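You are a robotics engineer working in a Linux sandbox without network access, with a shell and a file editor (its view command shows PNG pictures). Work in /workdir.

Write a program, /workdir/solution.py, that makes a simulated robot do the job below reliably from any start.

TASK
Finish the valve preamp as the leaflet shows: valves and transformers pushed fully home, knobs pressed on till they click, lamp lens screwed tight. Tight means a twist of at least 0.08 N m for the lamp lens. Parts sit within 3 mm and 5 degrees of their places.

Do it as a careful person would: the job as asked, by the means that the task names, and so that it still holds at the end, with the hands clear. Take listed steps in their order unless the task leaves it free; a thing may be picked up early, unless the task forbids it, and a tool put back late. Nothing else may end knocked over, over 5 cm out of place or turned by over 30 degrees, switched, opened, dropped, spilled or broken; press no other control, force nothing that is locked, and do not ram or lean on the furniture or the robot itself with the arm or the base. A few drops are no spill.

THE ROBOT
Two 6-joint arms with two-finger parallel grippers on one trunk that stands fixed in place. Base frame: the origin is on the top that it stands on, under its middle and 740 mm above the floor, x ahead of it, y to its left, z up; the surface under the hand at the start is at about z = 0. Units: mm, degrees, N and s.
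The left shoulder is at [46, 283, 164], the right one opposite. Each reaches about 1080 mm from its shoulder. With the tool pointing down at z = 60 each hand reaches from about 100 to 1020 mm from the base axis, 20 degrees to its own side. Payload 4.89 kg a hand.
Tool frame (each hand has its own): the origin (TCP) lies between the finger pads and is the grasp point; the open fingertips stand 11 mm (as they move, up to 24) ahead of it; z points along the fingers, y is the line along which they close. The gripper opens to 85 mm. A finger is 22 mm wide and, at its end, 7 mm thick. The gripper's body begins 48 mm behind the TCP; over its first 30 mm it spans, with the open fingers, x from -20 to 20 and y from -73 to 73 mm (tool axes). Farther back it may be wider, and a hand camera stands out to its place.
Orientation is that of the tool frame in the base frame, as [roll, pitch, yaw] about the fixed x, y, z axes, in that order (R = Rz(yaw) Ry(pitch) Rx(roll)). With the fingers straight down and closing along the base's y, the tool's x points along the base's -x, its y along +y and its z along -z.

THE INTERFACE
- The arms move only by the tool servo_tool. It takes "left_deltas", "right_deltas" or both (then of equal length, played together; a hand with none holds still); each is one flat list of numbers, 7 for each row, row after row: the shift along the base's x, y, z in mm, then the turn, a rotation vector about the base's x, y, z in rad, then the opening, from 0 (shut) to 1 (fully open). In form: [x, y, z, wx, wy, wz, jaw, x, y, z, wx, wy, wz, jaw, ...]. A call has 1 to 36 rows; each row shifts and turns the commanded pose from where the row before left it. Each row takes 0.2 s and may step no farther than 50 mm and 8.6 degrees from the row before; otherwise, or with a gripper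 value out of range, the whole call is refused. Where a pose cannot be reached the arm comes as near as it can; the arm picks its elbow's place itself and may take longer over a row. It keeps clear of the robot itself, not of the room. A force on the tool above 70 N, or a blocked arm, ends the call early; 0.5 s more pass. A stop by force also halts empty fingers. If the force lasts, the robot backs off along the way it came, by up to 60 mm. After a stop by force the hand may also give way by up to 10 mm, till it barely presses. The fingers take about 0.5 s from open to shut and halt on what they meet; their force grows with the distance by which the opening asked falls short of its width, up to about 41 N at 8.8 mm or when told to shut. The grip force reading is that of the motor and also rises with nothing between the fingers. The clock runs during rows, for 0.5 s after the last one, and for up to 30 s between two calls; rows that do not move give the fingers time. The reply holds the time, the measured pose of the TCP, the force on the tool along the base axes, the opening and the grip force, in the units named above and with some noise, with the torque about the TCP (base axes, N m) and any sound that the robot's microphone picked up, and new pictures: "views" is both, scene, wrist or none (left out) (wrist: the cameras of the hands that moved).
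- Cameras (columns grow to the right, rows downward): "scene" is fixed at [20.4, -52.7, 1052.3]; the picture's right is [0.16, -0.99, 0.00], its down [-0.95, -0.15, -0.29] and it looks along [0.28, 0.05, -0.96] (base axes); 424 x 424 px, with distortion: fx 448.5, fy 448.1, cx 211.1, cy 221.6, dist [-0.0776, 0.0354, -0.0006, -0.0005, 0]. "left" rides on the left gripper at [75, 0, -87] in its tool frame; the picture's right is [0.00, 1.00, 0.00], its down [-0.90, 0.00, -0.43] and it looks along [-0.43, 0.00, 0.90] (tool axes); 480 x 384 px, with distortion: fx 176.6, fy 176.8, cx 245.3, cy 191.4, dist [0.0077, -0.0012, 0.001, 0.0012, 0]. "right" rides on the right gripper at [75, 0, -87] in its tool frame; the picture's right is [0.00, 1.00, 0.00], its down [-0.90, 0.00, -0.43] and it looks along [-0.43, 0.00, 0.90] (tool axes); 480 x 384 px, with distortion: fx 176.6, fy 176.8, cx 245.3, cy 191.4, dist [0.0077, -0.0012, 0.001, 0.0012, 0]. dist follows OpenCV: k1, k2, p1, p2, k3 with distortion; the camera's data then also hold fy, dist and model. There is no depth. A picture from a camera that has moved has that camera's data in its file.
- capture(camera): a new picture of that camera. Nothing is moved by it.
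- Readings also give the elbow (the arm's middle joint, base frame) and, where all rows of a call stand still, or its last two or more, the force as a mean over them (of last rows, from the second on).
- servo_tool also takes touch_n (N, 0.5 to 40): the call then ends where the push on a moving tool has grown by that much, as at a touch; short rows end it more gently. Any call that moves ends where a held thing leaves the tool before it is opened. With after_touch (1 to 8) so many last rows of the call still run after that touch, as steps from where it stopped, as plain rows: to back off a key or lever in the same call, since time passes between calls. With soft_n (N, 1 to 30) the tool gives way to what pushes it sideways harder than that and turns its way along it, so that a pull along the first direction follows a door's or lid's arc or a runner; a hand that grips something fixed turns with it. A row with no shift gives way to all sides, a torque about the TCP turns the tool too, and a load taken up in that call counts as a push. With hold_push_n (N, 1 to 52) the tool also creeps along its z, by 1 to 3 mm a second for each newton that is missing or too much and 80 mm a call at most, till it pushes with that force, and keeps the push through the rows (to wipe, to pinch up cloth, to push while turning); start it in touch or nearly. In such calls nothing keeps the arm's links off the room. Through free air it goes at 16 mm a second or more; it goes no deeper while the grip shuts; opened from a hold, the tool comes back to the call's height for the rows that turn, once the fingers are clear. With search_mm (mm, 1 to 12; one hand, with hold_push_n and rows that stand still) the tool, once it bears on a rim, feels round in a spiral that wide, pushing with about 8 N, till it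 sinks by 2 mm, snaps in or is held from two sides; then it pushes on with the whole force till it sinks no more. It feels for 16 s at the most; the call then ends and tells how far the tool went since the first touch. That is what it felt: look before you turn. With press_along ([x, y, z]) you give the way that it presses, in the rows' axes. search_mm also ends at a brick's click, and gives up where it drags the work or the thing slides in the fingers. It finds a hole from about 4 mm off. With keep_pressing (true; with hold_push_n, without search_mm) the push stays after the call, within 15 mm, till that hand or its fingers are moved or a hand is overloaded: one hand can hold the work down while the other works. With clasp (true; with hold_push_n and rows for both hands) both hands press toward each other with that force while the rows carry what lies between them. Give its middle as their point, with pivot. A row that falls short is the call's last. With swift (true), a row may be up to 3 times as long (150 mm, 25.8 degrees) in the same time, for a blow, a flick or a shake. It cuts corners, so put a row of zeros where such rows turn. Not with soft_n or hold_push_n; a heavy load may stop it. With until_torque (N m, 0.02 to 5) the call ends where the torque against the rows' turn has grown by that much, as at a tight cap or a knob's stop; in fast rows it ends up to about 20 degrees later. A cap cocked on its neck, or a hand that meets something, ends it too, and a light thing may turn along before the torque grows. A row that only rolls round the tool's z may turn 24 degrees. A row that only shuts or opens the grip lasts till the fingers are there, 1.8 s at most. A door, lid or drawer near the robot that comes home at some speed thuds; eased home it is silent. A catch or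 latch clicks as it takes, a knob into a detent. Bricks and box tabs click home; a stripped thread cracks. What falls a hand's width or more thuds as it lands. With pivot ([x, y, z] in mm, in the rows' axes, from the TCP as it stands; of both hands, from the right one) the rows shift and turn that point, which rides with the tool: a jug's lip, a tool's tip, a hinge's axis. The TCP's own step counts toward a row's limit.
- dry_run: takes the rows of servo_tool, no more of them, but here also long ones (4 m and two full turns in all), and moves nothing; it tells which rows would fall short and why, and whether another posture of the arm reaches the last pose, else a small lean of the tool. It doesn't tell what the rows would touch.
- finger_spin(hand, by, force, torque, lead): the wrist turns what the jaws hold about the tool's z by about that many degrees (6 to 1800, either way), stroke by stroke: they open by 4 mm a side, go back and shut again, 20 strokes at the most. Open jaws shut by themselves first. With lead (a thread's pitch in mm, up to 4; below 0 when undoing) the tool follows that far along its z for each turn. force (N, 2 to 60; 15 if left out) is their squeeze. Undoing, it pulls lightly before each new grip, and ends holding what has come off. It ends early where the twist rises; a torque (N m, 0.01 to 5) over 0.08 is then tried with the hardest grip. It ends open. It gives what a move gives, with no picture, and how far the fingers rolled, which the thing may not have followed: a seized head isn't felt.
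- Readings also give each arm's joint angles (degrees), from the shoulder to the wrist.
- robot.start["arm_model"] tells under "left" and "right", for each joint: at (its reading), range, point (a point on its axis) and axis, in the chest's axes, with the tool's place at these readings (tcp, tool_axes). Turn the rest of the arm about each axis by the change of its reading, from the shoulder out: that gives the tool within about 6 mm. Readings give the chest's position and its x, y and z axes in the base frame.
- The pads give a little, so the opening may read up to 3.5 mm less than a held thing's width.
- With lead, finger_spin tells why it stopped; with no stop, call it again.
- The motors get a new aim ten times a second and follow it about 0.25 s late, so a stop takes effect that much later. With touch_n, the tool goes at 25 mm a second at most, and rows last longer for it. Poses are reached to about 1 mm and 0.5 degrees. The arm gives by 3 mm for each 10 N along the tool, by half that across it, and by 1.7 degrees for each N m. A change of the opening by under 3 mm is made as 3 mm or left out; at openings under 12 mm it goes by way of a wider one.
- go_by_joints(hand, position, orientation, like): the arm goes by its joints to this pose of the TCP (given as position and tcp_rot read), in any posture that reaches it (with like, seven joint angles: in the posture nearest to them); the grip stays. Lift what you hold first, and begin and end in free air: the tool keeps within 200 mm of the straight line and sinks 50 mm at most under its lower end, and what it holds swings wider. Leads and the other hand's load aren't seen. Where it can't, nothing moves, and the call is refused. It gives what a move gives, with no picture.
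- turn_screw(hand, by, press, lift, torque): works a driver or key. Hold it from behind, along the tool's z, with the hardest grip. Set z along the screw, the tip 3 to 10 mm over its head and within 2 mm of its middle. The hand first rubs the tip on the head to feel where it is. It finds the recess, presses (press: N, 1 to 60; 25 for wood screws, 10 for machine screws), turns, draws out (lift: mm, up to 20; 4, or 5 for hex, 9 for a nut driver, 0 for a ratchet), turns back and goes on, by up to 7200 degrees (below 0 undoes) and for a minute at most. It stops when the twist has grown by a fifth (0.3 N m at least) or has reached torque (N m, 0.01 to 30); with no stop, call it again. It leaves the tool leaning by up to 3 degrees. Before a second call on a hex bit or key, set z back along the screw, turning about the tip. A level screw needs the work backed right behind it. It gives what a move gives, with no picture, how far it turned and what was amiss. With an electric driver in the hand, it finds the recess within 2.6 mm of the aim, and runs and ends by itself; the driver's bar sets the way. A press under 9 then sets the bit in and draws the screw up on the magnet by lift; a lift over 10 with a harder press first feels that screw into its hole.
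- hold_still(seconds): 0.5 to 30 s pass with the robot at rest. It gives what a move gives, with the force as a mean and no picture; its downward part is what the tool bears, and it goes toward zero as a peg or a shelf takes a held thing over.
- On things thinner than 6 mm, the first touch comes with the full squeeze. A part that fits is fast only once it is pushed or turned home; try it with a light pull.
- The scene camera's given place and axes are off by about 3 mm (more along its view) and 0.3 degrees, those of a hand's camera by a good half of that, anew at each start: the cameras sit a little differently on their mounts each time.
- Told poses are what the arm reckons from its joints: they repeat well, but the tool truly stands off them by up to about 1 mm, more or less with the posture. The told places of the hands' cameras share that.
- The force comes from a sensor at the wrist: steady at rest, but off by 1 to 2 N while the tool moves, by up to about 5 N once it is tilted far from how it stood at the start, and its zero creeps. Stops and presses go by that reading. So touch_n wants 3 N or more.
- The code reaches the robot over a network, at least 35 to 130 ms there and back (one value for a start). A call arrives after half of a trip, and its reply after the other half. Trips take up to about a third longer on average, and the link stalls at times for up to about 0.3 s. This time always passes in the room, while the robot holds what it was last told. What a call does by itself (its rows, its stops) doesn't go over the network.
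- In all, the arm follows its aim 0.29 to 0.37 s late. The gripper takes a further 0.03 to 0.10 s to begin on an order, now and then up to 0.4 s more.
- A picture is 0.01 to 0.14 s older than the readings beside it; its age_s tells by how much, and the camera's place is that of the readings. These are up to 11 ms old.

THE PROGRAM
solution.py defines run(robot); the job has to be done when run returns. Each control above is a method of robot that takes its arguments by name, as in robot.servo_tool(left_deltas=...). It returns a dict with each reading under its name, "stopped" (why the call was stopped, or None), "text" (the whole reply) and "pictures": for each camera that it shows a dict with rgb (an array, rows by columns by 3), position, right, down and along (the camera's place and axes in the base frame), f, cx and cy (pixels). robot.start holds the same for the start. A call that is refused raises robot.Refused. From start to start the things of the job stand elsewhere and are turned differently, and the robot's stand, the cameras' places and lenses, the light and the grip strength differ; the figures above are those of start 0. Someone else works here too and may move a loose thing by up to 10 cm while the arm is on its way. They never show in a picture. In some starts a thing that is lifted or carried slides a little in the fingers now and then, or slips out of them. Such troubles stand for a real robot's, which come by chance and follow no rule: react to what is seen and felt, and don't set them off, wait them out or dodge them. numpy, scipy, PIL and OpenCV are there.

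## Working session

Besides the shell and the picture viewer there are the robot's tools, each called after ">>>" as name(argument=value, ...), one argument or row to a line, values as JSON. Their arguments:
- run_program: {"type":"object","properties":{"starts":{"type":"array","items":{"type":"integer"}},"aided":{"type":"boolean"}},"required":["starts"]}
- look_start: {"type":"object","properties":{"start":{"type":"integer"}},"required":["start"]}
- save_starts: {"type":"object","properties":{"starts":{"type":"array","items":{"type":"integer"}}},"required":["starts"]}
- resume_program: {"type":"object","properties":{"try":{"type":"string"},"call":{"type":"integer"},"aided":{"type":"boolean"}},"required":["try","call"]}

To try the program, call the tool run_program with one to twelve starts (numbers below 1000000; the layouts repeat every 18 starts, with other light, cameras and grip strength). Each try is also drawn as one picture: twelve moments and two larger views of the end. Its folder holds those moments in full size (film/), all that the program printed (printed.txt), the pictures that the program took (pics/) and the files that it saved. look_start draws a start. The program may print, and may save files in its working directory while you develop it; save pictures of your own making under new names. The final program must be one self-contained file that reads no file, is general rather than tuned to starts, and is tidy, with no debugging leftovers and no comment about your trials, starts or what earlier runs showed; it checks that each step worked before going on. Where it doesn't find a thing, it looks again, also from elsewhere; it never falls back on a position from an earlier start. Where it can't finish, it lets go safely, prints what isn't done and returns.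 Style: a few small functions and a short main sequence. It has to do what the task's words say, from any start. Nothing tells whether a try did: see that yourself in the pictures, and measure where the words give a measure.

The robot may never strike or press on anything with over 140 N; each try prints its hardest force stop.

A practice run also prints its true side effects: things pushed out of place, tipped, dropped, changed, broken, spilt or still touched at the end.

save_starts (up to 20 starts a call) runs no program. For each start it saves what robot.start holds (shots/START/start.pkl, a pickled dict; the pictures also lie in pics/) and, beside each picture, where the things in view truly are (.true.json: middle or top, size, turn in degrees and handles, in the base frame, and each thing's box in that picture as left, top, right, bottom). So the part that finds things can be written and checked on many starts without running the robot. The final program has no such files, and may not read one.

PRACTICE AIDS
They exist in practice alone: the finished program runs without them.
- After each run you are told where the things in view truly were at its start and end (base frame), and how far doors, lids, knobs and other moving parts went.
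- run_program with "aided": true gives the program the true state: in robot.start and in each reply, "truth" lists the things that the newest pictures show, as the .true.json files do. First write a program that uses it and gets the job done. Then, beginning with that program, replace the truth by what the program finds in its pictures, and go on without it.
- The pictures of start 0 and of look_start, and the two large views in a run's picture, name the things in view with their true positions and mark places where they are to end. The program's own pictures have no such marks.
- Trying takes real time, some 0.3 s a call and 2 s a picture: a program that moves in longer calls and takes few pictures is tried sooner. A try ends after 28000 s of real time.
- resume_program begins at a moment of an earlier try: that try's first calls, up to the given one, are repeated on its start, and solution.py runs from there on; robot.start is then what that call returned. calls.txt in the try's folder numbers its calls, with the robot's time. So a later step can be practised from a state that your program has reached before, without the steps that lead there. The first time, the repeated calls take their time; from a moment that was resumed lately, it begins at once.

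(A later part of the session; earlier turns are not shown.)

```bash
cd /workdir; cat src/00* src/10* src/20* src/30* src/40*
```

```text
"""Finish the valve preamp: plug in the valves and transformers, press on the knobs, screw in the lens.

The wrist cameras are calibrated on the chassis's sockets and then survey the bench. Each part is
found by fitting its shape to the pictures, picked up where the fingers have room, passed to the
other hand if it has to be set upright, and pushed home by feel. Units: mm, degrees, N.
"""
import itertools
from contextlib import suppress
from dataclasses import dataclass, replace
from functools import cache, lru_cache

import cv2
import numpy as np
from scipy.optimize import least_squares
from scipy.spatial.transform import Rotation

X, Y, Z = np.eye(3)


class Setback(Exception):
    """A step did not work out; the caller may look again and retry."""


def unit(v):
    return v / np.linalg.norm(v, axis=-1, keepdims=True)


def turn(axis, degrees):
    return Rotation.from_rotvec(np.radians(degrees) * unit(axis)).as_matrix()


def heading(degrees):
    return np.stack([np.cos(np.radians(degrees)), np.sin(np.radians(degrees)), 0 * degrees], -1)


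def angle(a, b):
    return np.degrees(np.arccos(np.clip(unit(a) @ unit(b), -1, 1)))


def frame(z, y):
    """Tool axes with the fingers pointing along z and closing as nearly as possible along y."""
    x = unit(np.cross(y, z))
    return np.stack([x, np.cross(z, x), z], -1)


# ---------------------------------------------------------------- the arms

FULL_OPENING = 85.0
TOOL_LENGTH, WRIST_LINK, SIDE_OFFSET, UPPER_ARM, FOREARM = 242.0, 100.0, 134.0, 425.0, 392.0
CAMERA_MOUNT, CAMERA_SIGHT = np.array([75.0, 0.0, -87.0]), np.array([-0.43, 0.0, 0.903])


def tip_reach(opening):
    """How far the fingertips stand ahead of the TCP at this opening."""
    return np.sqrt(57.5 ** 2 - (opening / 2 - 5.7) ** 2) - 33


def hand_pieces(opening):
    """The gripper as stacks of rectangles (z, x from, x to, y from, y to) in the tool frame."""
    pad, tip = opening / 2, tip_reach(opening)
    finger = np.array([(tip, -11, 11, pad, pad + 7), (tip - 5.5, -11, 11, pad, pad + 7.5),
                       (tip - 7, -11, 11, pad, pad + 13.5), (tip - 35, -11, 11, pad, pad + 14),
                       (tip - 42, -14, 14, pad, pad + 21), (tip - 49, -16, 16, pad, pad + 31),
                       (-70, -20, 20, 0, max(66, pad + 27)), (-95, -20, 20, 0, 68)])
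    body = np.array([(-48, -20, 20, -22, 22), (-78, -32, 32, -40, 40), (-190, -42, 42, -42, 42)])
    camera = np.array([(-68, 30, 105, -28, 28), (-130, 30, 105, -28, 28)])
    return finger, finger * (1, 1, 1, -1, -1), body, camera


def corners(piece):
    return piece[:, [[1, 3, 0], [2, 3, 0], [2, 4, 0], [1, 4, 0]]].astype(float)


def along_line(points, spacing):
    """The polyline through the points (first axis), cut into steps no longer than the spacing."""
    steps = [np.linspace(a, b, int(np.linalg.norm(b - a, axis=-1).max() / spacing) + 1, endpoint=False)
             for a, b in zip(points, points[1:])]
    return np.concatenate(steps + [points[-1:]])


@cache
def hand_points(opening):
    """Points on the gripper's surface, densest near the fingertips."""
    rings = [ring for piece in hand_pieces(opening) for ring in along_line(corners(piece), 6)]
    rings = [ring for k, ring in enumerate(rings) if ring[0, 2] > -45 or k % 3 == 0]
    return np.concatenate([along_line(ring[[0, 1, 2, 3, 0]], 5 if ring[0, 2] > -45 else 14) for ring in rings])


class Arm:
    """One arm: its readings, its kinematics and its plain moves."""

    def __init__(self, robot, side):
        self.robot, self.side, self.sign = robot, side, 1 if side == "left" else -1
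        self.base = np.add(robot.start["chest position"], robot.start["arm_model"][side]["point"][0])
        self.offset = np.zeros(3)        # from this arm's reckoning to the common frame
        self.hand_eye = np.zeros(6)      # how its camera sits on the mount
        self.table_colour = None         # how the table looks to that camera
        self.held = None                 # the part in its fingers, in the tool frame
        self.shunned = None              # points along the other arm's upper arm when that is at rest
        rest = np.r_[(self.base + 400 * heading(45.0 if side == "left" else -8.0))[:2], 300]
        self.rest = rest, self.rolled(rest, -Z, 0)      # farther out, the right shoulder would swing low over the bench
        self.note(robot.start)
        self.opening = min(self.width, FULL_OPENING)

    def note(self, reply):
        self.p = np.array(reply[self.side + "_position"]) + self.offset
        self.R = Rotation.from_euler("xyz", reply[self.side + "_tcp_rot"], degrees=True).as_matrix()
        self.force = np.array(reply[self.side + "_contact_force"])
        self.width = reply[self.side + "_width"]
        return reply

    def shift_reckoning(self, by):
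        self.offset, self.p = self.offset + by, self.p + by

    def wrist_axes(self, p, z):
        """The normal of the arm's plane and the axis of its fifth joint, for a tool at p along z."""
        v = p - TOOL_LENGTH * z - self.base
        lean = np.arcsin(np.minimum(1, SIDE_OFFSET / np.hypot(v[..., 0], v[..., 1])))
        normal = heading(np.degrees(np.arctan2(v[..., 1], v[..., 0]) + self.sign * lean) + 90)
        return normal, unit(np.cross(z, normal))

    def rolled(self, p, z, roll):
        """Tool axes at p along z with the last joint at this angle."""
        return turn(z, roll) @ frame(z, np.cross(self.wrist_axes(p, z)[1], z))

    def roll(self, p, R):
        x = self.rolled(p, R[:, 2], 0)[:, 0] @ R
        return np.degrees(np.arctan2(-x[1], x[0]))

    def links(self, p, R):
        """Points along the wrist and forearm at this pose, or None if it is out of reach."""
        normal, fifth = self.wrist_axes(p, R[:, 2])
        wrist = p - TOOL_LENGTH * R[:, 2]
        outer = wrist - WRIST_LINK * fifth
        inner = outer + self.sign * SIDE_OFFSET * normal
        span = np.linalg.norm(inner - self.base)
        if not 150 < span < UPPER_ARM + FOREARM - 8 or abs(self.roll(p, R)) > 168 \
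                or np.hypot(*(wrist - self.base)[:2]) < SIDE_OFFSET + 30:
            return None
        lift = np.degrees(np.arccos((UPPER_ARM ** 2 + span ** 2 - FOREARM ** 2) / (2 * UPPER_ARM * span)))
        elbow = self.base + UPPER_ARM * turn(normal, -lift) @ unit(inner - self.base)
        return along_line(np.array([wrist, outer - 45 * fifth, outer, inner, elbow]), 40)

    def upper_arm(self, p, R):
        return np.linspace(self.base, self.links(p, R)[-1], 12) - self.sign * SIDE_OFFSET * self.wrist_axes(p, R[:, 2])[0]

    def swing(self, start, end):
        """Poses from start to end that go round the arm's base and keep the last joint in its range."""
        def polar(p, R):
            azimuth = np.degrees(np.arctan2(*(p - self.base)[1::-1]))
            return np.r_[azimuth, np.hypot(*(p - self.base)[:2]), p[2], turn(Z, -azimuth) @ R[:, 2], self.roll(p, R)]

        a, b = polar(*start), polar(*end)
        steps = max(np.linalg.norm(end[0] - start[0]) / 36, (abs(b[-1] - a[-1]) + angle(a[3:6], b[3:6])) / 8, abs(b[0] - a[0]) / 7)
        poses = []
        for azimuth, radius, height, *z, roll in np.linspace(a, b, int(steps) + 2):
            p = np.r_[(self.base + radius * heading(azimuth))[:2], height]
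            poses.append((p, self.rolled(p, turn(Z, azimuth) @ unit(np.array(z)), roll)))
        return poses

    def rows(self, poses, step, step_turn):
        """Rows for servo_tool that lead through the poses in steps of at most this size."""
        poses = [(self.p, self.R)] + list(poses)
        legs = [np.r_[q - p, Rotation.from_matrix(S @ R.T).as_rotvec()] for (p, R), (q, S) in zip(poses, poses[1:])]
        counts = [int(max(np.linalg.norm(leg[:3]) / step, np.degrees(np.linalg.norm(leg[3:])) / step_turn)) + 1
                  for leg in legs]
        return [np.r_[leg / n, self.opening / FULL_OPENING] for leg, n in zip(legs, counts) for _ in range(n)]

    def still(self, count):
        return [np.r_[np.zeros(6), self.opening / FULL_OPENING]] * count

    def deltas(self, rows):
        return {self.side + "_deltas": np.ravel(rows).tolist()}

    def servo(self, rows, **options):
        reply = self.note(self.robot.servo_tool(**self.deltas(rows), **options))
        if self.held and self.width < self.held.kind.radius:
            name, self.held = self.held.kind.name, None
            raise Setback(f"the {name} slipped out of the {self.side} hand")
        return reply

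    def can_follow(self, poses):
        rows = self.rows(poses[::-1][::len(poses) // 25 + 1][::-1], 1000, 90)
        return "every row is in reach" in self.robot.dry_run(**self.deltas(rows))["text"]

    def follow(self, poses, step=45):
        """Move through free air and check that the last pose was reached."""
        rows = self.rows(poses, step, 8.2) + self.still(1)
        for first in range(0, len(rows), 36):
            reply = self.servo(rows[first:first + 36])
            if reply["stopped"]:
                raise Setback(f"the {self.side} arm was stopped: {reply['stopped']}")
        if np.linalg.norm(self.p - poses[-1][0]) > 8:
            raise Setback(f"the {self.side} arm fell short")

    def shift(self, by, step=20):
        self.follow([(self.p + by, self.R)], step)

    def back_off(self, by):
        """Rise after a push, which leaves the arm's aim somewhat below the tool."""
        self.servo(self.rows([(self.p + by * Z, self.R)], 15, 5) + self.still(1))

    def settle(self, p, R):
        """Close in on a nearby pose."""
        for _ in range(3):
            if np.linalg.norm(self.p - p) > 0.3 or Rotation.from_matrix(R @ self.R.T).magnitude() > 0.006:
                self.servo(self.rows([(p, R)], 15, 5) + self.still(2))

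    def feel(self, p, R, force, step=4, via=()):
        """Move slowly to a pose; tell whether something was touched on the way."""
        rows = self.rows([(q, R) for q in (*via, p)], max(step, np.linalg.norm(p - self.p) / 33), 3)
        return bool(self.servo(rows + self.still(1), touch_n=force)["stopped"])

    def press(self, force, rows, **options):
        return self.servo(rows, hold_push_n=force, press_along=[0, 0, -1], **options)

    def grip(self, opening):
        self.opening = float(np.clip(opening, 0, FULL_OPENING))
        self.servo(self.still(1))
        return self.servo(self.still(2))


# ---------------------------------------------------------------- pictures

CHROMA = np.array([[1, 1, 1], [3, -3, 0], [0, 3, -3]], np.float32).T / 3     # log RGB to brightness and two hues
MATERIALS = {     # brightness, red over green, green over blue, all relative to the table; then their spreads
    "table": (0.00, 0.00, 0.00, 0.15, 0.02, 0.04),
    "rack": (0.01, 0.05, -0.01, 0.20, 0.05, 0.08),
    "paper": (0.01, -0.10, -0.17, 0.47, 0.07, 0.04),
    "cream": (0.26, -0.05, -0.06, 0.21, 0.03, 0.04),
    "ribs": (-0.15, -0.03, 0.03, 0.22, 0.03, 0.05),
    "pins": (-0.19, -0.07, -0.09, 0.38, 0.04, 0.09),
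    "glass": (-0.33, -0.08, -0.08, 0.23, 0.05, 0.07),
    "black": (-0.62, -0.15, -0.08, 0.34, 0.07, 0.11),
    "bakelite": (-0.54, -0.06, -0.03, 0.40, 0.05, 0.11),
    "steel": (-0.07, -0.06, -0.11, 0.40, 0.13, 0.15),
    "brown": (-0.31, 0.21, 0.11, 0.25, 0.08, 0.11),
    "red": (-0.33, 0.54, -0.04, 0.32, 0.20, 0.10),
    "blue": (-0.28, -0.38, -0.59, 0.26, 0.12, 0.11),
    "orange": (-0.17, 0.30, 0.42, 0.18, 0.06, 0.22),
    "yellow": (0.08, 0.07, 0.42, 0.20, 0.05, 0.15),
}
MATERIAL_INDEX = {name: k for k, name in enumerate(MATERIALS)}


def blur(image, sigma):
    return cv2.GaussianBlur(image, (0, 0), sigma)


class View:
    """One picture of a wrist camera, without lens distortion, with the hand's own fingers masked."""

    def __init__(self, arm, picture):
        self.arm = arm
        self.lens = np.array([[picture["f"], 0, picture["cx"]], [0, picture["fy"], picture["cy"]], [0, 0, 1]])
        rgb = cv2.undistort(picture["rgb"], self.lens, np.array(picture["dist"], float))
        self.log = blur(np.log(rgb.astype(np.float32) + 10), 0.7)
        self.told = np.array(picture["position"]), np.array([picture[k] for k in ("right", "down", "along")])
        self.place(arm.hand_eye)
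        self.clear = np.pad(np.ones(np.subtract(rgb.shape[:2], 8), np.float32), 4)
        self.hide_hand(arm)

    def place(self, hand_eye):
        position, axes = self.told
        self.origin = position + self.arm.offset + hand_eye[:3] @ axes
        self.axes = Rotation.from_rotvec(np.radians(hand_eye[3:])).as_matrix() @ axes

    def hide(self, points):
        """Leave out the part of the picture that these points span."""
        points = points[(points - self.origin) @ self.axes[2] > 5]
        if len(points) > 2:
            outline = cv2.convexHull(self.project(points).round().astype(np.int32))
            cv2.fillConvexPoly(self.clear, outline, 0)
            cv2.polylines(self.clear, [outline], True, 0, 5)

    def hide_hand(self, arm):
        for piece in hand_pieces(arm.width)[:3]:
            rings = corners(piece) @ arm.R.T + arm.p
            for pair in zip(rings, rings[1:]):
                self.hide(np.concatenate(pair))

    def project(self, points):
        q = (points - self.origin).astype(np.float32) @ (self.lens @ self.axes).T.astype(np.float32)
        return q[..., :2] / np.maximum(q[..., 2:], 1e-3)

    def sample(self, image, points):
        """The image's values at a two-dimensional array of points in space."""
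        return cv2.remap(image, self.project(points), None, cv2.INTER_LINEAR)

    def steepness(self, points):
        return (self.origin[2] - points[..., 2]) / np.linalg.norm(self.origin - points, axis=-1)

    def sort_colours(self):
        """Work out, for each pixel and material, how surely it shows that and not the bench."""
        colour = self.log @ CHROMA - self.arm.table_colour
        wood = self.clear * (np.hypot(colour[..., 1] - 0.04, colour[..., 2]) < 0.08) * (colour[..., 0] > -1.0) + 1e-3
        scale = 4000 / self.origin[2]
        colour[..., 0] -= blur(wood * colour[..., 0], scale) / blur(wood, scale)
        table = np.array(list(MATERIALS.values()), np.float32)
        distance = (((colour[:, :, None] - table[:, :3]) / table[:, 3:]) ** 2).sum(-1)
        density = (1 + distance / 6) ** -4.5 / table[:, 3:].prod(1)
        weights = np.where(np.arange(len(table)) < 2, 1, 0.1).astype(np.float32)      # table and rack are the commonest
        rivals = (density @ weights)[..., None] - density * weights + 6
        self.colour = colour
        self.shows = (density / (density + rivals)).astype(np.float16)


def table_colour(views):
    """The commonest colour in the pictures, which is that of the table."""
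    colours = np.concatenate([view.log[::4, ::4][view.clear[::4, ::4] > 0] for view in views]) @ CHROMA
    mode = np.median(colours, 0)
    for radius in (0.1, 0.06, 0.04, 0.04):
        mode = np.median(colours[np.hypot(*(colours - mode)[:, 1:].T / [[1], [2]]) < radius], 0)
    return mode


def grid(centre, half, step, axes=np.eye(3)):
< truncated lines 318-352 >
...88, 144)


@dataclass(eq=False)
class Placed:
    """Where a thing that stands on the table is."""
    position: np.ndarray
    yaw: float

    @property
    def axes(self):
        return turn(Z, self.yaw)

    def at(self, points):
        return self.position + np.asarray(points, float) @ self.axes.T

    def gap(self, other):
        return np.abs(self.at(SOCKET_POINTS) - other.at(SOCKET_POINTS)).max()


def socket_pattern(offsets):
    """A socket's look at these offsets from its middle: a bright disc with nine holes."""
    radius = np.linalg.norm(offsets[..., :2], axis=-1)
    pins = np.linalg.norm(offsets[..., None, :] - 8.7 * heading(45.0 * np.arange(8)), axis=-1).min(-1)
    return ((radius > 3.6) & (radius < 16) & (pins > 1.9)).astype(np.float32)


def match_deck(views, guess, pattern, step, span, turns):
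    """The place near the guess at which the deck looks most like the pattern (one cell a millimetre)."""
    half = np.hypot(*DECK_HALF) + span
    half = step * (half // step)
    seen = blur(fine_detail(views, grid(guess.at(DECK_TOP * Z), (half, half), step, guess.axes), step), 0.8)
    pattern = np.ascontiguousarray(blur(pattern, 0.5 * step)[::step, ::step])
    middle = (len(seen) - 1) / 2
    found = []
    for by in turns:
        upright = cv2.warpAffine(seen, cv2.getRotationMatrix2D((middle, middle), -by, 1), seen.shape)
        score, shift = best_match(upright, pattern)
        found.append((score, Placed(guess.at(turn(Z, by) @ np.r_[shift * step, 0]), guess.yaw + by)))
    return max(found, key=lambda match: match[0])


def find_deck(views, guess, pattern, span):
    """Search widely for the deck, then closely; give the score of the match and the chassis's place."""
    for step, span, turns in ((4, span, np.arange(-180, 180, 4)), (2, 12, np.arange(-4, 4.1, 1)),
                              (1, 4, np.arange(-1.05, 1.1, 0.1))):
        score, guess = match_deck(views, guess, pattern, step, span, turns)
    return score, guess


def bare_deck():
    points = grid(SOCKET_TOP * Z, DECK_HALF, 1)
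    pattern = blur(sum(socket_pattern(points - socket) for socket in SOCKET_POINTS), 1.5)
    return pattern - blur(pattern, 12)


def calibrate(views, chassis):
    """From one camera's views of the sockets: how it sits on its mount, and where it sees the chassis."""
    step = 0.5
    template = blur(socket_pattern(grid(0, (12, 12), step)), 1.6)
    sightings = []
    for view, (k, socket) in itertools.product(views, enumerate(chassis.at(SOCKET_POINTS))):
        patch = grid(socket, (20, 20), step, chassis.axes)
        if view.sample(view.clear, patch).min() > 0:
            score, shift = best_match(np.exp(view.sample(view.log, patch).mean(-1)), template)
            if score > 0.7:
                sightings.append((view, k, view.project(socket + chassis.axes @ np.r_[shift * step, 0])))
    if len(sightings) < 10:
        raise Setback("too few sockets were seen")

    def errors(x):
        for view in views:
            view.place(x[:6])
        sockets = Placed(chassis.position + x[6:9], chassis.yaw + x[9]).at(SOCKET_POINTS)
        misses = [view.project(sockets[k]) - pixel for view, k, pixel in sightings]
        return np.r_[np.ravel(misses), x[:6] * (0.1, 0.1, 0.1, 1, 1, 1), 0.5 * x[8]]

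    fit = least_squares(errors, np.zeros(10), slopes(errors), loss="soft_l1", f_scale=0.5)
    return fit.x[:6], Placed(chassis.position + fit.x[6:9], chassis.yaw + fit.x[9])


def slopes(function, step=0.05):
    return lambda x: np.transpose([(function(x + d) - function(x - d)) / (2 * step) for d in step * np.eye(len(x))])


# ---------------------------------------------------------------- shapes and how they are found

@dataclass
class Shape:
    """Points on a thing's surface, with their normals, areas, materials and, on edges, the edges' directions."""
    points: np.ndarray
    normals: np.ndarray
    areas: np.ndarray
    materials: np.ndarray
    edges: np.ndarray
    curved: np.ndarray

    @staticmethod
    def of(samples):
        return Shape(*[np.array(column) for column in zip(*samples)])


def lathe(profile, spacing):
    """The shape that a profile of (height, radius, material up to there) makes round its axis."""
    samples = []
    middle = profile[-1][0] / 2
    steps = np.diff([point[:2] for point in profile], axis=0)
    sharp = [True] + [angle(a, b) > 35 or p[2] != q[2] for a, b, p, q in zip(steps, steps[1:], profile[1:], profile[2:])] + [True]
    for k, (rise, flare) in enumerate(steps):
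        length, material = np.hypot(rise, flare), profile[k + 1][2]
        count = int(length / spacing) + 1
        rings = [((n + 0.5) / count, False) for n in range(count)]
        rings += [(end, True) for end in (0, 1) if sharp[k + end] and material != "pins" and spacing < 5]
        for t, is_edge in rings:
            height, radius = profile[k][0] + t * rise, profile[k][1] + t * flare
            around = int(2 * np.pi * radius / spacing) + 1
            for out in heading((np.arange(around) + t * count / 2) * 360 / around) if radius > 1 else ():
                samples.append((radius * out + (height - middle) * Z, (rise * out - flare * Z) / length,
                                0 if is_edge else length / count * 2 * np.pi * radius / around, MATERIAL_INDEX[material],
                                np.cross(Z, out) * is_edge, not is_edge and rise > 0 and material != "pins"))
    return Shape.of(samples)


def panels(faces, lines, spacing):
    """The shape made of flat faces (corner, two sides, material) with edges along the given lines."""
    samples = []
    for corner, first, second, material in faces:
        normal = np.cross(first, second)
        shares = [(np.arange(n) + 0.5) / n for n in (int(np.linalg.norm(side) / spacing) + 1 for side in (first, second))]
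        area = np.linalg.norm(normal) / len(shares[0]) / len(shares[1])
        samples += [(corner + a * first + b * second, unit(normal), area, MATERIAL_INDEX[material], 0 * Z, False)
                    for a, b in itertools.product(*shares)]
    for line in lines:
        line = along_line(np.array(line, float), spacing / 2)
        samples += [((p + q) / 2, Z, 0, 0, unit(q - p), False) for p, q in zip(line, line[1:])]
    return Shape.of(samples)


def colour_match(shape, positions, axes, views):
    """For each pose, how well every material of the shape shows where it should (0 to 1)."""
    on = shape.areas > 0
    materials = shape.materials[on]
    members = (materials[:, None] == np.unique(materials)) * shape.areas[on, None]
    points = (positions[:, None] + shape.points[on] @ axes.transpose(0, 2, 1)).astype(np.float32)
    agreed, seen = np.zeros((2, len(positions), members.shape[1]))
    for view in views:
        steepness = view.steepness(positions) if len(views) > 6 else np.ones(len(positions))
        near = np.flatnonzero(steepness > 0.75)
        u, v = np.clip(view.project(points[near]) + 0.5, 0, np.subtract(view.clear.shape[::-1], 1)).astype(int).T
        toward = np.einsum("pi,pij->pj", unit(view.origin - positions[near]), axes[near])
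        weights = np.maximum(toward @ shape.normals[on].T, 0) * view.clear[v.T, u.T] * steepness[near, None] ** 6
        agreed[near] += weights * view.shows[v.T, u.T, materials] @ members
        seen[near] += weights @ members
    shares = np.sqrt(seen) + 1e-9
    return np.exp((shares * np.log(0.03 + agreed / (seen + 0.02 * members.sum(0)))).sum(1) / shares.sum(1))


def outline(shape, position, axes, view):
    """Pairs of points, in the shape's frame, just either side of the edges that this view shows."""
    sight = (view.origin - position) @ axes - shape.points
    facing = (unit(sight) * shape.normals).sum(1)
    rim = shape.curved & (np.abs(facing) < 0.11)
    shown = rim | (shape.edges.any(1) & (facing > 0.1))
    across = np.where(rim[:, None], shape.normals, np.cross(shape.edges, sight))[shown]
    across = unit(across) * 1.2 * np.linalg.norm(sight[shown], axis=1, keepdims=True) / view.lens[0, 0]
    pairs = np.stack([shape.points[shown] + across, shape.points[shown] - across])
    return pairs[:, view.sample(view.clear, position + pairs @ axes.T).min(0) > 0.99] if shown.any() else pairs


def edge_match(outlines, positions, axes, views):
    """For each pose, how strongly the pictures change across its edges (0 to 1)."""
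    strengths = [np.zeros((len(positions), 20))]
    for pairs, view in zip(outlines, views):
        if pairs.size:
            outer, inner = (view.sample(view.log, positions[:, None] + side @ axes.transpose(0, 2, 1)) for side in pairs)
            change = np.linalg.norm((outer - inner) @ CHROMA * (1, 2, 1.5), axis=-1)
            strengths.append(change / (change + 0.3))
    return np.concatenate(strengths, 1).mean(1)


def nearest(views, point, count=5):
    """The views that show this point best."""
    def merit(view):
        return view.sample(view.clear, point[None, None])[0, 0] * view.steepness(point) ** 2 / np.linalg.norm(view.origin - point)
    return sorted((view for view in views if merit(view) > 0), key=merit, reverse=True)[:count]


def refine(shape, position, axes, views, spread, rounds=12):
    """Fit a pose to the views; the spread holds the likely errors along and about the pose's own axes."""
    random = np.random.default_rng(0)
    root = np.diag(np.array(spread, float))
    for k in range(rounds):
        steps = random.standard_normal((120, 6)) @ root
        steps[0] = 0
        positions = position + steps[:, :3] @ axes.T
        turned = axes @ Rotation.from_rotvec(np.radians(steps[:, 3:])).as_matrix()
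        colours = colour_match(shape, positions, turned, views)
        edges = edge_match([outline(shape, position, axes, view) for view in views], positions, turned, views)
        best = np.argsort(-(edges + colours * (0.5 if k < rounds / 2 else 0.2)))[:15]
        mean = steps[best].mean(0)
        position, axes = position + axes @ mean[:3], axes @ Rotation.from_rotvec(np.radians(mean[3:])).as_matrix()
        root = np.linalg.qr(np.vstack([0.45 * root, 0.22 * (steps[best] - mean), 0.4 * mean]), "r")
    return position, axes, colours[best[0]], edges[best[0]]


def search(shape, positions, axes, views, count, apart):
    """The few poses, well apart from each other, at which the shape's colours match best."""
    scores = np.concatenate([colour_match(shape, positions[k:k + 4000], axes[k:k + 4000], views)
                             for k in range(0, len(positions), 4000)] + [np.zeros(0)])
    found = []
    while len(found) < count and scores.max(initial=0) > 0.12:
        k = scores.argmax()
        found.append((positions[k], axes[k]))
        scores[(np.linalg.norm(positions - positions[k], axis=1) < apart) & ((axes * axes[k]).sum((1, 2)) > 1.6)] = 0
    return found


@dataclass(eq=False)
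class Kind:
    """A kind of part. All heights are measured from its foot."""
    name: str
    profile: list
    faintest: float      # the lowest score at which it counts as seen
    hold: float          # how far down the fingertips reach when they take it from above
    sides: tuple         # where it may be taken from the side, best first
    home: float = 38     # the height of its foot over the table when it is home
    pins: float = 14
    play: float = 2.2    # the spacing at which dips onto its seat are sure to find the hole

    def __post_init__(self):
        heights, radii = np.array([point[:2] for point in self.profile], float).T
        self.length, self.radius = heights[-1], radii.max()
        self.rough, self.fine = lathe(self.profile, min(9, self.length / 4)), lathe(self.profile, min(3, self.length / 10))
        self.section = along_line(np.c_[heights, radii], 0.7)
        self.skin = np.concatenate([radius * heading(np.arange(0, 360, 2.0)) + (height - self.length / 2) * Z
                                    for height, radius in self.section])

    def width(self, low, high):
        return 2 * self.section[(self.section[:, 0] >= low) & (self.section[:, 0] <= high), 1].max()


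def plug(base, base_top):
    return [(0, 0, None), (0, 4, "pins"), (3, 9.5, "pins"), (14, 9.5, "pins"), (14, 15.8, base), (base_top, 15.8, base)]


def glass(*points):
    return [(height, radius, "glass") for height, radius in points]


def transformer(colour, length):
    return plug("black", 19.5) + [(19.5, 17, colour), (31.5, 17, colour), (36.5, 17.3, "steel"), (length - 1, 17, colour), (length, 0, colour)]


TALL = Kind("tall glass valve", plug("brown", 32) + glass((32, 14.6), (54, 19.2), (62, 20.6), (68, 21.2), (74, 20.4), (92, 14.4),
                                                          (103, 13.2), (108, 11), (111, 6), (112, 0)), 0.17, 56,
            (24, 20, 66, 60, 72, 10))
SHORT = Kind("short glass valve", plug("cream", 32) + glass((32, 14.4), (66, 14.4), (75, 12.9), (79.5, 10.7), (83, 6), (84, 0)),
             0.19, 44, (25, 20, 30, 46, 52, 58, 64, 16, 10))
METAL = Kind("metal valve", plug("bakelite", 32) + [(32, 14.7, "steel"), (36.5, 14.7, "steel"), (36.5, 12.7, "steel"),
                                                    (65, 12.7, "black"), (66, 0, "black")], 0.24, 40,
             (25, 20, 30, 16, 50, 56, 62, 10, 68))
RED = Kind("red transformer", transformer("red", 58), 0.27, 32, (32, 26, 38, 21, 44, 50, 55, 13, 61))
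BLUE = Kind("blue transformer", transformer("blue", 68), 0.3, 38, (34, 28, 40, 22, 46, 52, 58, 64, 13, 71))
KNOB = Kind("knob", [(0, 0, None), (0, 13.3, "cream"), (1.5, 13.3, "cream"), (3.5, 10.8, "cream"), (19.5, 10.4, "ribs"),
                     (20, 0, "cream")], 0.21, 5.5, (12,), home=54.5, pins=0, play=1.3)
LENS = Kind("lamp lens", [(0, 0, None), (0, 10.6, "steel"), (11, 10.6, "steel"), (12, 9.4, "steel"), (15, 8.6, "orange"),
                          (17.7, 6.3, "orange"), (19.4, 3.4, "orange"), (20, 0, "orange")], 0.25, 3.5, (8,), home=55, pins=0)
KIT = {BLUE: 1, RED: 1, TALL: 1, SHORT: 2, METAL: 2, LENS: 1, KNOB: 3}      # the most distinctive first


@dataclass(eq=False)
class Part:
    """A part, the pose of its middle, and how well its colours and edges were seen there."""
    kind: Kind
    position: np.ndarray
    axes: np.ndarray
    colour: float = 0.0
    edge: float = 0.0
    inspected: bool = False

    @property
    def score(self):
        return self.edge * self.colour ** 0.4

    @property
    def seen(self):
        return self.colour > 0.17 and self.edge > 0.27 and self.score > self.kind.faintest

    @property
    def axis(self):
        return self.axes[:, 2]

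    @property
    def standing(self):
        return abs(self.axis[2]) > 0.75

    @property
    def skin(self):
        return self.position + self.kind.skin @ self.axes.T

    def at(self, height):
        return self.position + (height - self.kind.length / 2) * self.axis

    def moved(self, p, R=np.eye(3)):
        return replace(self, position=p + R @ self.position, axes=R @ self.axes)

    def relative(self, p, R):
        return self.moved(-p @ R, R.T)
```

```bash
cd /workdir; sed -n '85,122p' src/20*; sed -n 1,22p src/30*; cat src/50* src/60*
```

```text
def table_colour(views):
    """The commonest colour in the pictures, which is that of the table."""
    colours = np.concatenate([view.log[::4, ::4][view.clear[::4, ::4] > 0] for view in views]) @ CHROMA
    mode = np.median(colours, 0)
    for radius in (0.1, 0.06, 0.04, 0.04):
        mode = np.median(colours[np.hypot(*(colours - mode)[:, 1:].T / [[1], [2]]) < radius], 0)
    return mode


def grid(centre, half, step, axes=np.eye(3)):
    """A level grid of points round the centre; rows go along the first axis."""
    a, b = np.meshgrid(*[np.arange(-h, h + step / 2, step) for h in half], indexing="ij")
    return centre + a[..., None] * axes[:, 0] + b[..., None] * axes[:, 1]


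def fine_detail(views, points, step):
    """What the views show at these points, seen from above, without the slow changes of light."""
    total, weights = 0, 1e-3
    for view in views:
        clear = view.sample(view.clear, points)
        bright = view.sample(view.log, points).mean(-1)
        detail = bright - blur(bright * clear, 12 / step) / (blur(clear, 12 / step) + 1e-3)
        weight = clear * view.steepness(points) ** 8
        total, weights = total + weight * np.clip(detail, -0.6, 0.6), weights + weight
    return (total / weights).astype(np.float32)


def best_match(image, template):
    """The score of the best match and its shift from the middle, in fractions of a cell."""
    dither = 0.03 * (np.indices(image.shape).sum(0) % 2).astype(np.float32)      # so that nothing blank can match
    scores = cv2.matchTemplate(image + dither, template, cv2.TM_CCOEFF_NORMED)
    peak = np.array(np.unravel_index(scores[1:-1, 1:-1].argmax(), np.subtract(scores.shape, 2))) + 1
    near = scores[peak[0] - 1:peak[0] + 2, peak[1] - 1:peak[1] + 2]
    between = [(c - a) / (2 * (2 * b - a - c) + 1e-9) for a, b, c in (near[:, 1], near[1])]
    return near[1, 1], peak + np.clip(between, -1, 1) - (np.array(scores.shape) - 1) / 2


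# ---------------------------------------------------------------- the chassis

SOCKET_TOP, DECK_TOP = 52.0, 50.0
SOCKETS = {"RECTIFIER": (55, 30), "DRIVER": (55, -37), "OUTPUT": (55, -104),
           "MIC IN": (-8, 104), "GAIN A": (-8, 35), "GAIN B": (-8, -35), "LINE OUT": (-8, -104)}
POSTS = {"first shaft": (-60, 104), "second shaft": (-60, 35), "third shaft": (-60, -35), "POWER": (-60, -104)}
SOCKET_POINTS = np.array([(x, y, SOCKET_TOP) for x, y in SOCKETS.values()])
DECK_HALF = (88, 144)


@dataclass(eq=False)
class Placed:
    """Where a thing that stands on the table is."""
    position: np.ndarray
    yaw: float

    @property
    def axes(self):
        return turn(Z, self.yaw)

    def at(self, points):
        return self.position + np.asarray(points, float) @ self.axes.T
# ---------------------------------------------------------------- the bench

RACK_HOLES = np.array([(-29, 0, 20)] + [(x, y, 20) for x in (33, 95) for y in (-60, 0, 60)], float)


def flat(x0, x1, y0, y1, z, material=None):
    return np.array([x0, y0, z], float), (x1 - x0) * X, (y1 - y0) * Y, material


def border(face):
    corner, first, second, _ = face
    return [corner, corner + first, corner + first + second, corner + second, corner]


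RACK_FACES = [flat(-60, 125, -95, 95, 20, "rack"), flat(-125, -60, -95, 95, 4, "rack")]
STAND_FACE = (np.array([-97.3, -210, 2]), np.array([152.0, 0, 263]), 420 * Y, "paper")
RACK = panels(RACK_FACES + [flat(-145, -130, -95, 95, 0, "table"), flat(135, 150, -95, 95, 0, "table"),
                            flat(-125, 125, 105, 120, 0, "table"), flat(-125, 125, -120, -105, 0, "table")],
              [border(face) for face in RACK_FACES] + [hole + 11 * heading(np.arange(0, 361, 15.0)) for hole in RACK_HOLES], 20)
STAND = panels([STAND_FACE, flat(-125, -101, -210, 210, 0, "table"), flat(-96, 0, 215, 240, 0, "table"),
                flat(-96, 0, -240, -215, 0, "table")], [border(STAND_FACE)], 24)


def every_pose(places, axes):
    return np.repeat(places, len(axes), 0), np.tile(axes, (len(places), 1, 1))


def settle_on_table(shape, position, axes, views, spread):
    """Fit the place of something that stands level; give the score of the fit and the place."""
    position, axes, colour, edge = refine(shape, position, axes, views, (spread, spread, 0, 0, 0, spread / 3))
    return colour * edge, Placed(position, np.degrees(np.arctan2(axes[1, 0], axes[0, 0])))


def find_furniture(shape, views, middle, half, yaws, count, apart):
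    """The best few places, in this area, of something that stands on the table."""
    poses = every_pose(grid(np.r_[middle, 0], half, 20).reshape(-1, 3), np.array([turn(Z, yaw) for yaw in yaws]))
    fits = [settle_on_table(shape, position, axes, nearest(views, position - 60 * X, 8), 9)
            for position, axes in search(shape, *poses, views, count, apart)]
    return sorted(fits, key=lambda fit: -fit[0])


def find_rack(views):
    score, rack = find_furniture(RACK, views, (380, 0), (200, 300), range(0, 360, 15), 8, 30)[0]
    if score < 0.2:
        raise Setback("the rack was not found")
    return rack


def find_stands(views):
    return [stand for score, stand in find_furniture(STAND, views, (650, -150), (150, 500), range(-30, 31, 10), 3, 300)[:2]
            if score > 0.25]


def sheet(face):
    """Points less than a millimetre apart on a flat face."""
    corner, first, second, _ = face
    a, b = (np.linspace(0 * side, side, int(np.linalg.norm(side[:2]) / 0.7) + 2) for side in (first, second))
    return (corner + a[:, None] + b).reshape(-1, 3).astype(np.float32)


def sheets(*faces):
    return np.concatenate([sheet(face) for face in faces])


CHASSIS_TOPS = sheets(flat(-92, 92, -149, 149, SOCKET_TOP), flat(-92, 92, -157, -148, 54), flat(-92, 92, 148, 157, 54),
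                      flat(22, 88, 72, 143, 104), *[flat(x - 4, x + 4, y - 4, y + 4, 67) for x, y in POSTS.values()])
RACK_TOPS = sheets(*RACK_FACES)
STAND_TOPS = sheets(STAND_FACE, flat(54, 260, -210, 210, 265))
ROBOT_TOPS = sheets(flat(-150, 72, -32, 32, 100), flat(-48, 48, -48, 48, 40), flat(-100, -15, -25, 25, 1100),
                    flat(-25, 145, 335, 505, 190), flat(-25, 145, -505, -335, 190))


class Relief:
    """The height of everything on the bench, one cell a millimetre."""
    CORNER, SIZE = np.array([-250, -900]), np.array([1200, 1800])

    def __init__(self, heights=None):
        self.heights = np.zeros(self.SIZE, np.float32) if heights is None else heights
        self.wider = {}

    def cells(self, points):
        return tuple(np.moveaxis(np.clip(points[..., :2] - self.CORNER + 0.5, 0, self.SIZE - 1).astype(int), -1, 0))

    def at(self, points):
        return self.heights[self.cells(points)]

    def plus(self, *clouds):
        heights = self.heights.copy()
        for points in clouds:
            np.maximum.at(heights, self.cells(points), points[:, 2].astype(np.float32))
        return Relief(heights)

    def widened(self, margin):
        if margin not in self.wider:
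            disc = np.linalg.norm(grid(0, (margin, margin), 1), axis=-1) <= (margin + 0.3 if margin < 12 else np.inf)
            self.wider[margin] = Relief(cv2.dilate(self.heights, disc.astype(np.uint8)))
        return self.wider[margin]

    def headroom(self, points, margin):
        """How far the points (last axis but one) stay above everything within the margin."""
        return (points[..., 2] - self.widened(margin).at(points)).min(-1)


UPRIGHT = np.eye(3)
LYING = np.array([frame(heading(h), Z) for h in np.arange(0.0, 360, 15)])


def fit_part(kind, position, axes, views, spread):
    """Fit a part to the views that show it best, both ways round if it lies; one that stands stays upright."""
    if abs(axes[2, 2]) > 0.95:
        starts, spread = [axes], (spread, spread, 0, 0, 0, 0)
    else:
        starts, spread = [axes] + [axes @ turn(Y, 180)] * (kind is METAL), (spread,) * 3 + (2 * spread, 2 * spread, 0)
    fits = [Part(kind, *refine(kind.fine, position, start, nearest(views, position), spread)) for start in starts]
    return max(fits, key=lambda part: part.score)


def racked_parts(views, rack):
    """The plugs that stand in the rack's holes."""
    found = []
    for hole in rack.at(RACK_HOLES):
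        fits = [Part(kind, *refine(kind.fine, hole + (kind.length / 2 - kind.pins) * Z, UPRIGHT, nearest(views, hole + 30 * Z, 6),
                                   (0,) * 6, rounds=1)) for kind in (TALL, SHORT, METAL, RED, BLUE)]
        best = max(fits, key=lambda part: part.colour * part.edge)
        if best.edge > 0.33 and best.colour > 0.2:
            found.append(best)
    return found


def loose_parts(kind, views, ground, taken, middle, half, count):
    """The likeliest parts of this kind that rest on the ground in this area, best first."""
    places = grid(np.r_[middle[:2], 0], half, 8 if kind.pins else 4)
    places[..., 2] = ground.at(places)
    evidence, weights = 0, 1e-9
    for view in views:
        weight = view.sample(view.clear, places) * view.steepness(places) ** 12
        shows = view.shows[..., np.unique(kind.rough.materials)].max(-1).astype(np.float32)
        evidence, weights = evidence + weight * view.sample(shows, places + kind.radius * Z), weights + weight
    places = places[(evidence / weights > 0.4) & (taken.widened(5).at(places) == 0)]
    poses = every_pose(places + 17 * Z, LYING) if kind.pins else every_pose(places + kind.length / 2 * Z, UPRIGHT[None])
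    fits = [fit_part(kind, position, axes, views, 4) for position, axes in search(kind.rough, *poses, views, count, 25)]
    return sorted((part for part in fits if not 0.4 < abs(part.axis[2]) < 0.95), key=lambda part: -part.score)


def other_things(views, known):
    """Points on top of whatever else hides the table, carved out of the space that the known things leave."""
    floor = grid(np.array([380.0, 0, 0]), (380, 520), 2)
    seen_through = [view.clear * view.shows[..., MATERIAL_INDEX["table"]] for view in views]
    heights, rising = np.zeros(floor.shape[:2], np.float32), True
    for level in range(12, 116, 8):
        free, looks = 0, 0
        for view, table in zip(views, seen_through):
            weight = view.steepness(floor) ** 4
            free = free + weight * view.sample(table, floor + level * Z)
            looks = looks + weight * view.sample(view.clear, floor + level * Z)
        filled = (free < 0.15 * looks) & (looks > 0.3)
        rising = filled & (rising | (level <= 36))
        heights[rising] = level + 4
    heights[known.widened(4).at(floor) > 0] = 0
    solid = cv2.morphologyEx((heights > 0).astype(np.uint8), cv2.MORPH_OPEN, cv2.getStructuringElement(cv2.MORPH_ELLIPSE, (8, 8)))
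    tops = (floor + heights[..., None] * Z)[solid > 0]
    return np.concatenate([tops + corner for corner in (0 * Z, X, Y, X + Y)])


# ---------------------------------------------------------------- where a hand has room

def fits(relief, p, R, opening, margin):
    """Whether the hand, at this pose and opening, has this much to spare."""
    points = hand_points(round(opening))
    cloud = p + points @ R.T
    return relief.headroom(cloud, margin) > 1.5 and relief.headroom(cloud[points[:, 2] < -60], 5) > 4


def room(relief, p, R, opening):
    return max(itertools.takewhile(lambda margin: fits(relief, p, R, opening, margin), (1, 2, 3, 5, 8)), default=0)


def reaches(relief, arm, p, R):
    links = arm.links(p, R)
    return links is not None and relief.headroom(links, 50) > 50 \
        and np.linalg.norm(np.r_[links, [p - 120 * R[:, 2]]][:, None] - arm.shunned, axis=-1).min() > 125


def in_free_air(relief, arm, p, R, margin=20):
    points = hand_points(round(arm.width))
    if arm.held:
        points = np.r_[points, arm.held.skin[::150]]
    return reaches(relief, arm, p, R) and relief.headroom(p + points @ R.T, margin) > 15


def routes(relief, arm, p, R):
    """Ways up, across and down to this pose that are clear of everything."""
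    level = max(arm.p[2], p[2])
    for margin, via in ((20, None), (20, (330, 0)), (20, (330, 200 * arm.sign)), (8, None), (8, (330, 0))):
        for height in np.r_[level:450:20, level - 20:60:-20]:
            stops = [(np.r_[arm.p[:2], height], arm.R), (np.r_[p[:2], height], R)]
            if not all(in_free_air(relief, arm, *stop, margin) for stop in stops):
                continue
            if via:
                middle = np.r_[via, height]
                stops.insert(1, (middle, arm.rolled(middle, -Z, (arm.roll(*stops[0]) + arm.roll(*stops[1])) / 2)))
            poses = [pose for start, end in zip(stops, stops[1:]) for pose in arm.swing(start, end)]
            if all(in_free_air(relief, arm, *pose, margin) for pose in poses):
                yield poses[:1] * 2 + poses + poses[-1:] * 2 + [(p, R)]
                break


def aimed(arm, target, height, roll, z=-Z):
    """The pose at which the hand's camera looks at the target from this far above it."""
    p = target + height * Z
    for _ in range(4):
        R = arm.rolled(p, z, roll)
        sight = R @ CAMERA_SIGHT
        p = target + sight * height / sight[2] - R @ CAMERA_MOUNT
    return p, R


def viewpoints(relief, arm, target):
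    """Poses all round from which the hand's camera sees the target from close by."""
    for roll in range(-150, 151, 30):
        for height in (170, 200, 240, 290):
            p, R = aimed(arm, target, height, roll)
            if in_free_air(relief, arm, p, R) and relief.headroom(np.linspace(target, p + R @ CAMERA_MOUNT, 40)[12:], 1) > 0:
                yield p, R
                break


@dataclass
class Grasp:
    """A pose of the open hand round a part. A direct one lets the part go on to its place without being put down."""
    p: np.ndarray
    R: np.ndarray
    opening: float
    width: float
    back: float
    cost: float
    direct: bool = False

    @property
    def before(self):
        return self.p - self.back * self.R[:, 2]

    def room(self, relief):
        spare = room(relief, self.p, self.R, self.opening)
        return spare and min(spare, room(relief, (self.p + self.before) / 2, self.R, self.opening))


def side_frames(part):
    """Tool axes that point down at a lying part and close across it, both ways round."""
    down = unit(part.axis * part.axis[2] - Z)
    return [frame(down, sign * np.cross(part.axis, down)) for sign in (1, -1)]


def top_grasps(part, plain):
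    kind = part.kind
    width = kind.width(kind.hold, kind.length)
    for yaw, pitch, aside, (slack, lift) in itertools.product(range(0, 360, 15), (0,) if plain else (0, 15, -15, 30, -30),
                                                              (0, 4, -4), ((14, 0), (7, 0), (10, 3))):
        R = frame(-Z, heading(yaw)) @ turn(Y, pitch)
        p = part.at(kind.hold + lift + 6 + 5 * abs(np.sin(np.radians(pitch)))) + R @ (aside, 0, 6 - tip_reach(width))
        cost = abs(pitch) / 8 + abs(aside) / 3 + (slack < 10) + lift
        yield Grasp(p, R, width + slack, width, kind.length - kind.hold + 20, cost, pitch == lift == 0)


def side_grasps(part, plain):
    kind = part.kind
    leans = [(0, 0)] if plain else list(itertools.product((0, 15, -15, 30, -30), (0, 12, -12, 25, -25)))
    for (rank, height), upright, (pitch, roll), (slack, depth) in itertools.product(
            enumerate(kind.sides), side_frames(part), leans, ((14, 8), (7, 8), (7, 4))):
        width = kind.width(height - 11, height + 11)
        R = upright @ turn(Y, pitch) @ turn(X, roll)
        direct = 16 <= height <= kind.hold + 16 and width > 28 and -0.1 < R[:, 2] @ part.axis < 0.3
        cost = rank / 3 + abs(pitch) / 8 + abs(roll) / 10 + (slack < 10) + 2 * (depth < 8)
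        yield Grasp(part.at(height) - (tip_reach(width) - depth) * R[:, 2], R, width + slack, width, 45, cost, direct)


def grasps(relief, part, least, plain=False):
    """The grasps at which the fingers have at least this much to spare, best first."""
    found = []
    for grasp in (top_grasps if part.standing else side_grasps)(part, plain):
        spare = grasp.room(relief)
        if spare >= least:
            found.append(replace(grasp, cost=grasp.cost + 12 / spare))
    return sorted(found, key=lambda grasp: grasp.cost)


def straddles(part):
    """Poses at which the nearly shut fingertips bear on the back of a lying part."""
    kind = part.kind
    for height, upright, roll, share in itertools.product(kind.sides, side_frames(part), (0, 12, -12, 25, -25), (0.6, 0.42)):
        width = kind.width(height - 11, height + 11)
        R = upright @ turn(X, roll)
        p = part.at(height) - (tip_reach(share * width) + width / 2 * np.sqrt(1 - share ** 2)) * R[:, 2]
        yield Grasp(p, R, share * width, width, 25, abs(height - 0.5 * kind.length) / 10 + abs(roll) / 10 + (share < 0.5))


def drags(relief, part, plain):
    """Ways (straddle, shift) to slide a hemmed-in part to where it can be grasped, best first."""
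    found = []
    holds = [hold for hold in straddles(part) if fits(relief, hold.p, hold.R, hold.opening, 2)] if not part.standing else []
    skin = part.skin[::23]
    skin[:, 2] = np.maximum(skin[:, 2], 0) + 1.5

    def rubs(shift):
        return (relief.at(skin + shift) > skin[:, 2]).sum()
    along = np.degrees(np.arctan2(part.axis[1], part.axis[0]))
    for bearing in np.r_[along + np.arange(0, 360, 45), np.arange(0, 360, 90)]:
        left = holds
        for distance in range(8, 260, 8):
            shift = distance * heading(bearing)
            left = [hold for hold in left if fits(relief, hold.p + shift, hold.R, hold.opening, 2)]
            if not left or rubs(shift) > rubs(0 * shift) + 3:
                break
            if grasps(relief, part.moved(shift * (1 - 6 / distance)), 5 if plain else 3, plain):
                askew = abs(np.sin(np.radians(bearing - along)))
                found += [(hold.cost + distance / 20 + 2 * askew + 8 / room(relief, hold.p, hold.R, hold.opening),
                           hold, shift * min(1, 110 / distance)) for hold in left]
                break
    return [way[1:] for way in sorted(found, key=lambda way: way[0])]


def meetings(relief, giver, taker, held):
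    """Poses at which the giver offers its part's top to the taker, with the hands leaning toward each other."""
    for height, x, y, bearing in itertools.product((110, 150, 200), (200, 250, 160, 320), (-30, -90, 30), (0, 20, -20)):
        across = heading(90.0 * taker.sign + bearing)
        R = frame(-Z, across) @ frame(unit(Z - held.axis), Z + held.axis).T
        p = np.array([x, y, height]) - R @ held.position
        if in_free_air(relief, giver, p, R):
            for grasp in (end_grasp(held.moved(p, R), sign * R[:, 2]) for sign in (taker.sign, -taker.sign)):
                if all(in_free_air(relief, taker, q, grasp.R) for q in (grasp.p, grasp.before)):
                    yield (p, R), grasp


def end_grasp(part, closing):
    """The grasp that takes a part along its axis, from the top."""
    kind = part.kind
    width = kind.width(kind.hold, kind.length)
    return Grasp(part.at(kind.hold + tip_reach(width)), frame(-part.axis, closing), width + 26, width,
                 kind.length - kind.hold + 25, 0, True)


def resting(held, place, attitude):
    """The pose at which the held part, in this attitude, rests on the place."""
    R = attitude @ frame(held.axis, Y).T
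    return place - R @ held.position * (1, 1, 0) - (held.skin[::45] @ R[2]).min() * Z, R


def placings(relief, arm, held, place, tilt=0, twist=0):
    """Poses, the roomiest first, at which the held part rests on the place and can be twisted this far either way."""
    found = []
    opening = held.kind.width(held.kind.hold if held.standing else 0, held.kind.length) + 9
    for yaw in range(0, 360, 15):
        poses = [resting(held, place, turn(Z, yaw + by) @ turn(Y, tilt)) for by in ((0, -twist, twist) if twist else (0,))]
        p, R = poses[0]
        if reaches(relief, arm, p, R) and reaches(relief, arm, p + 40 * Z, R) and abs(arm.roll(p, R)) + twist < 165:
            spare = min(room(relief, *pose, opening) for pose in poses)
            sideways = abs(R[:, 2] @ arm.wrist_axes(p, R[:, 2])[0])
            if spare and sideways < 0.7:
                found.append((12 / spare + sideways + abs(arm.roll(p, R)) / 300, p, R))
    return [pose[1:] for pose in sorted(found, key=lambda pose: pose[0])]


def gripped(part, p, R):
    """The part in the frame of a tool at this pose, once the pads have centred it."""
    held = part.relative(p, R)
    return replace(held, position=held.position * (1, 0, 1), axes=frame(unit(held.axis * (1, 0, 1)), Y))


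def way_out(relief, part, grasp):
    """A small shift that takes a grasped part out from under whatever it lies against."""
    skin = part.skin[::23]

    def crowding(shift):
        return (relief.widened(8).at(skin + shift) > skin[:, 2] + 20).mean() + np.linalg.norm(shift) / 1000
    shifts = [shift for shift in 12 * heading(np.arange(0.0, 360, 30)) if fits(relief, grasp.p + shift, grasp.R, grasp.width, 2)
              and (relief.at(skin + shift) < np.maximum(skin[:, 2], 0) + 3).all()]
    return min([0 * Z] + shifts, key=crowding)


def free_spots(relief):
    """Places on the table in front of the robot, the roomiest first."""
    spots = grid(np.array([220.0, -20, 0]), (120, 220), 20).reshape(-1, 3)
    clear = sum((relief.widened(margin).at(spots) == 0) * 1.0 for margin in (35, 50, 70, 95))
    order = np.argsort(np.linalg.norm(spots - (190, -20, 0), axis=1) / 80 - clear)
    return spots[order][clear[order] > 0]
```

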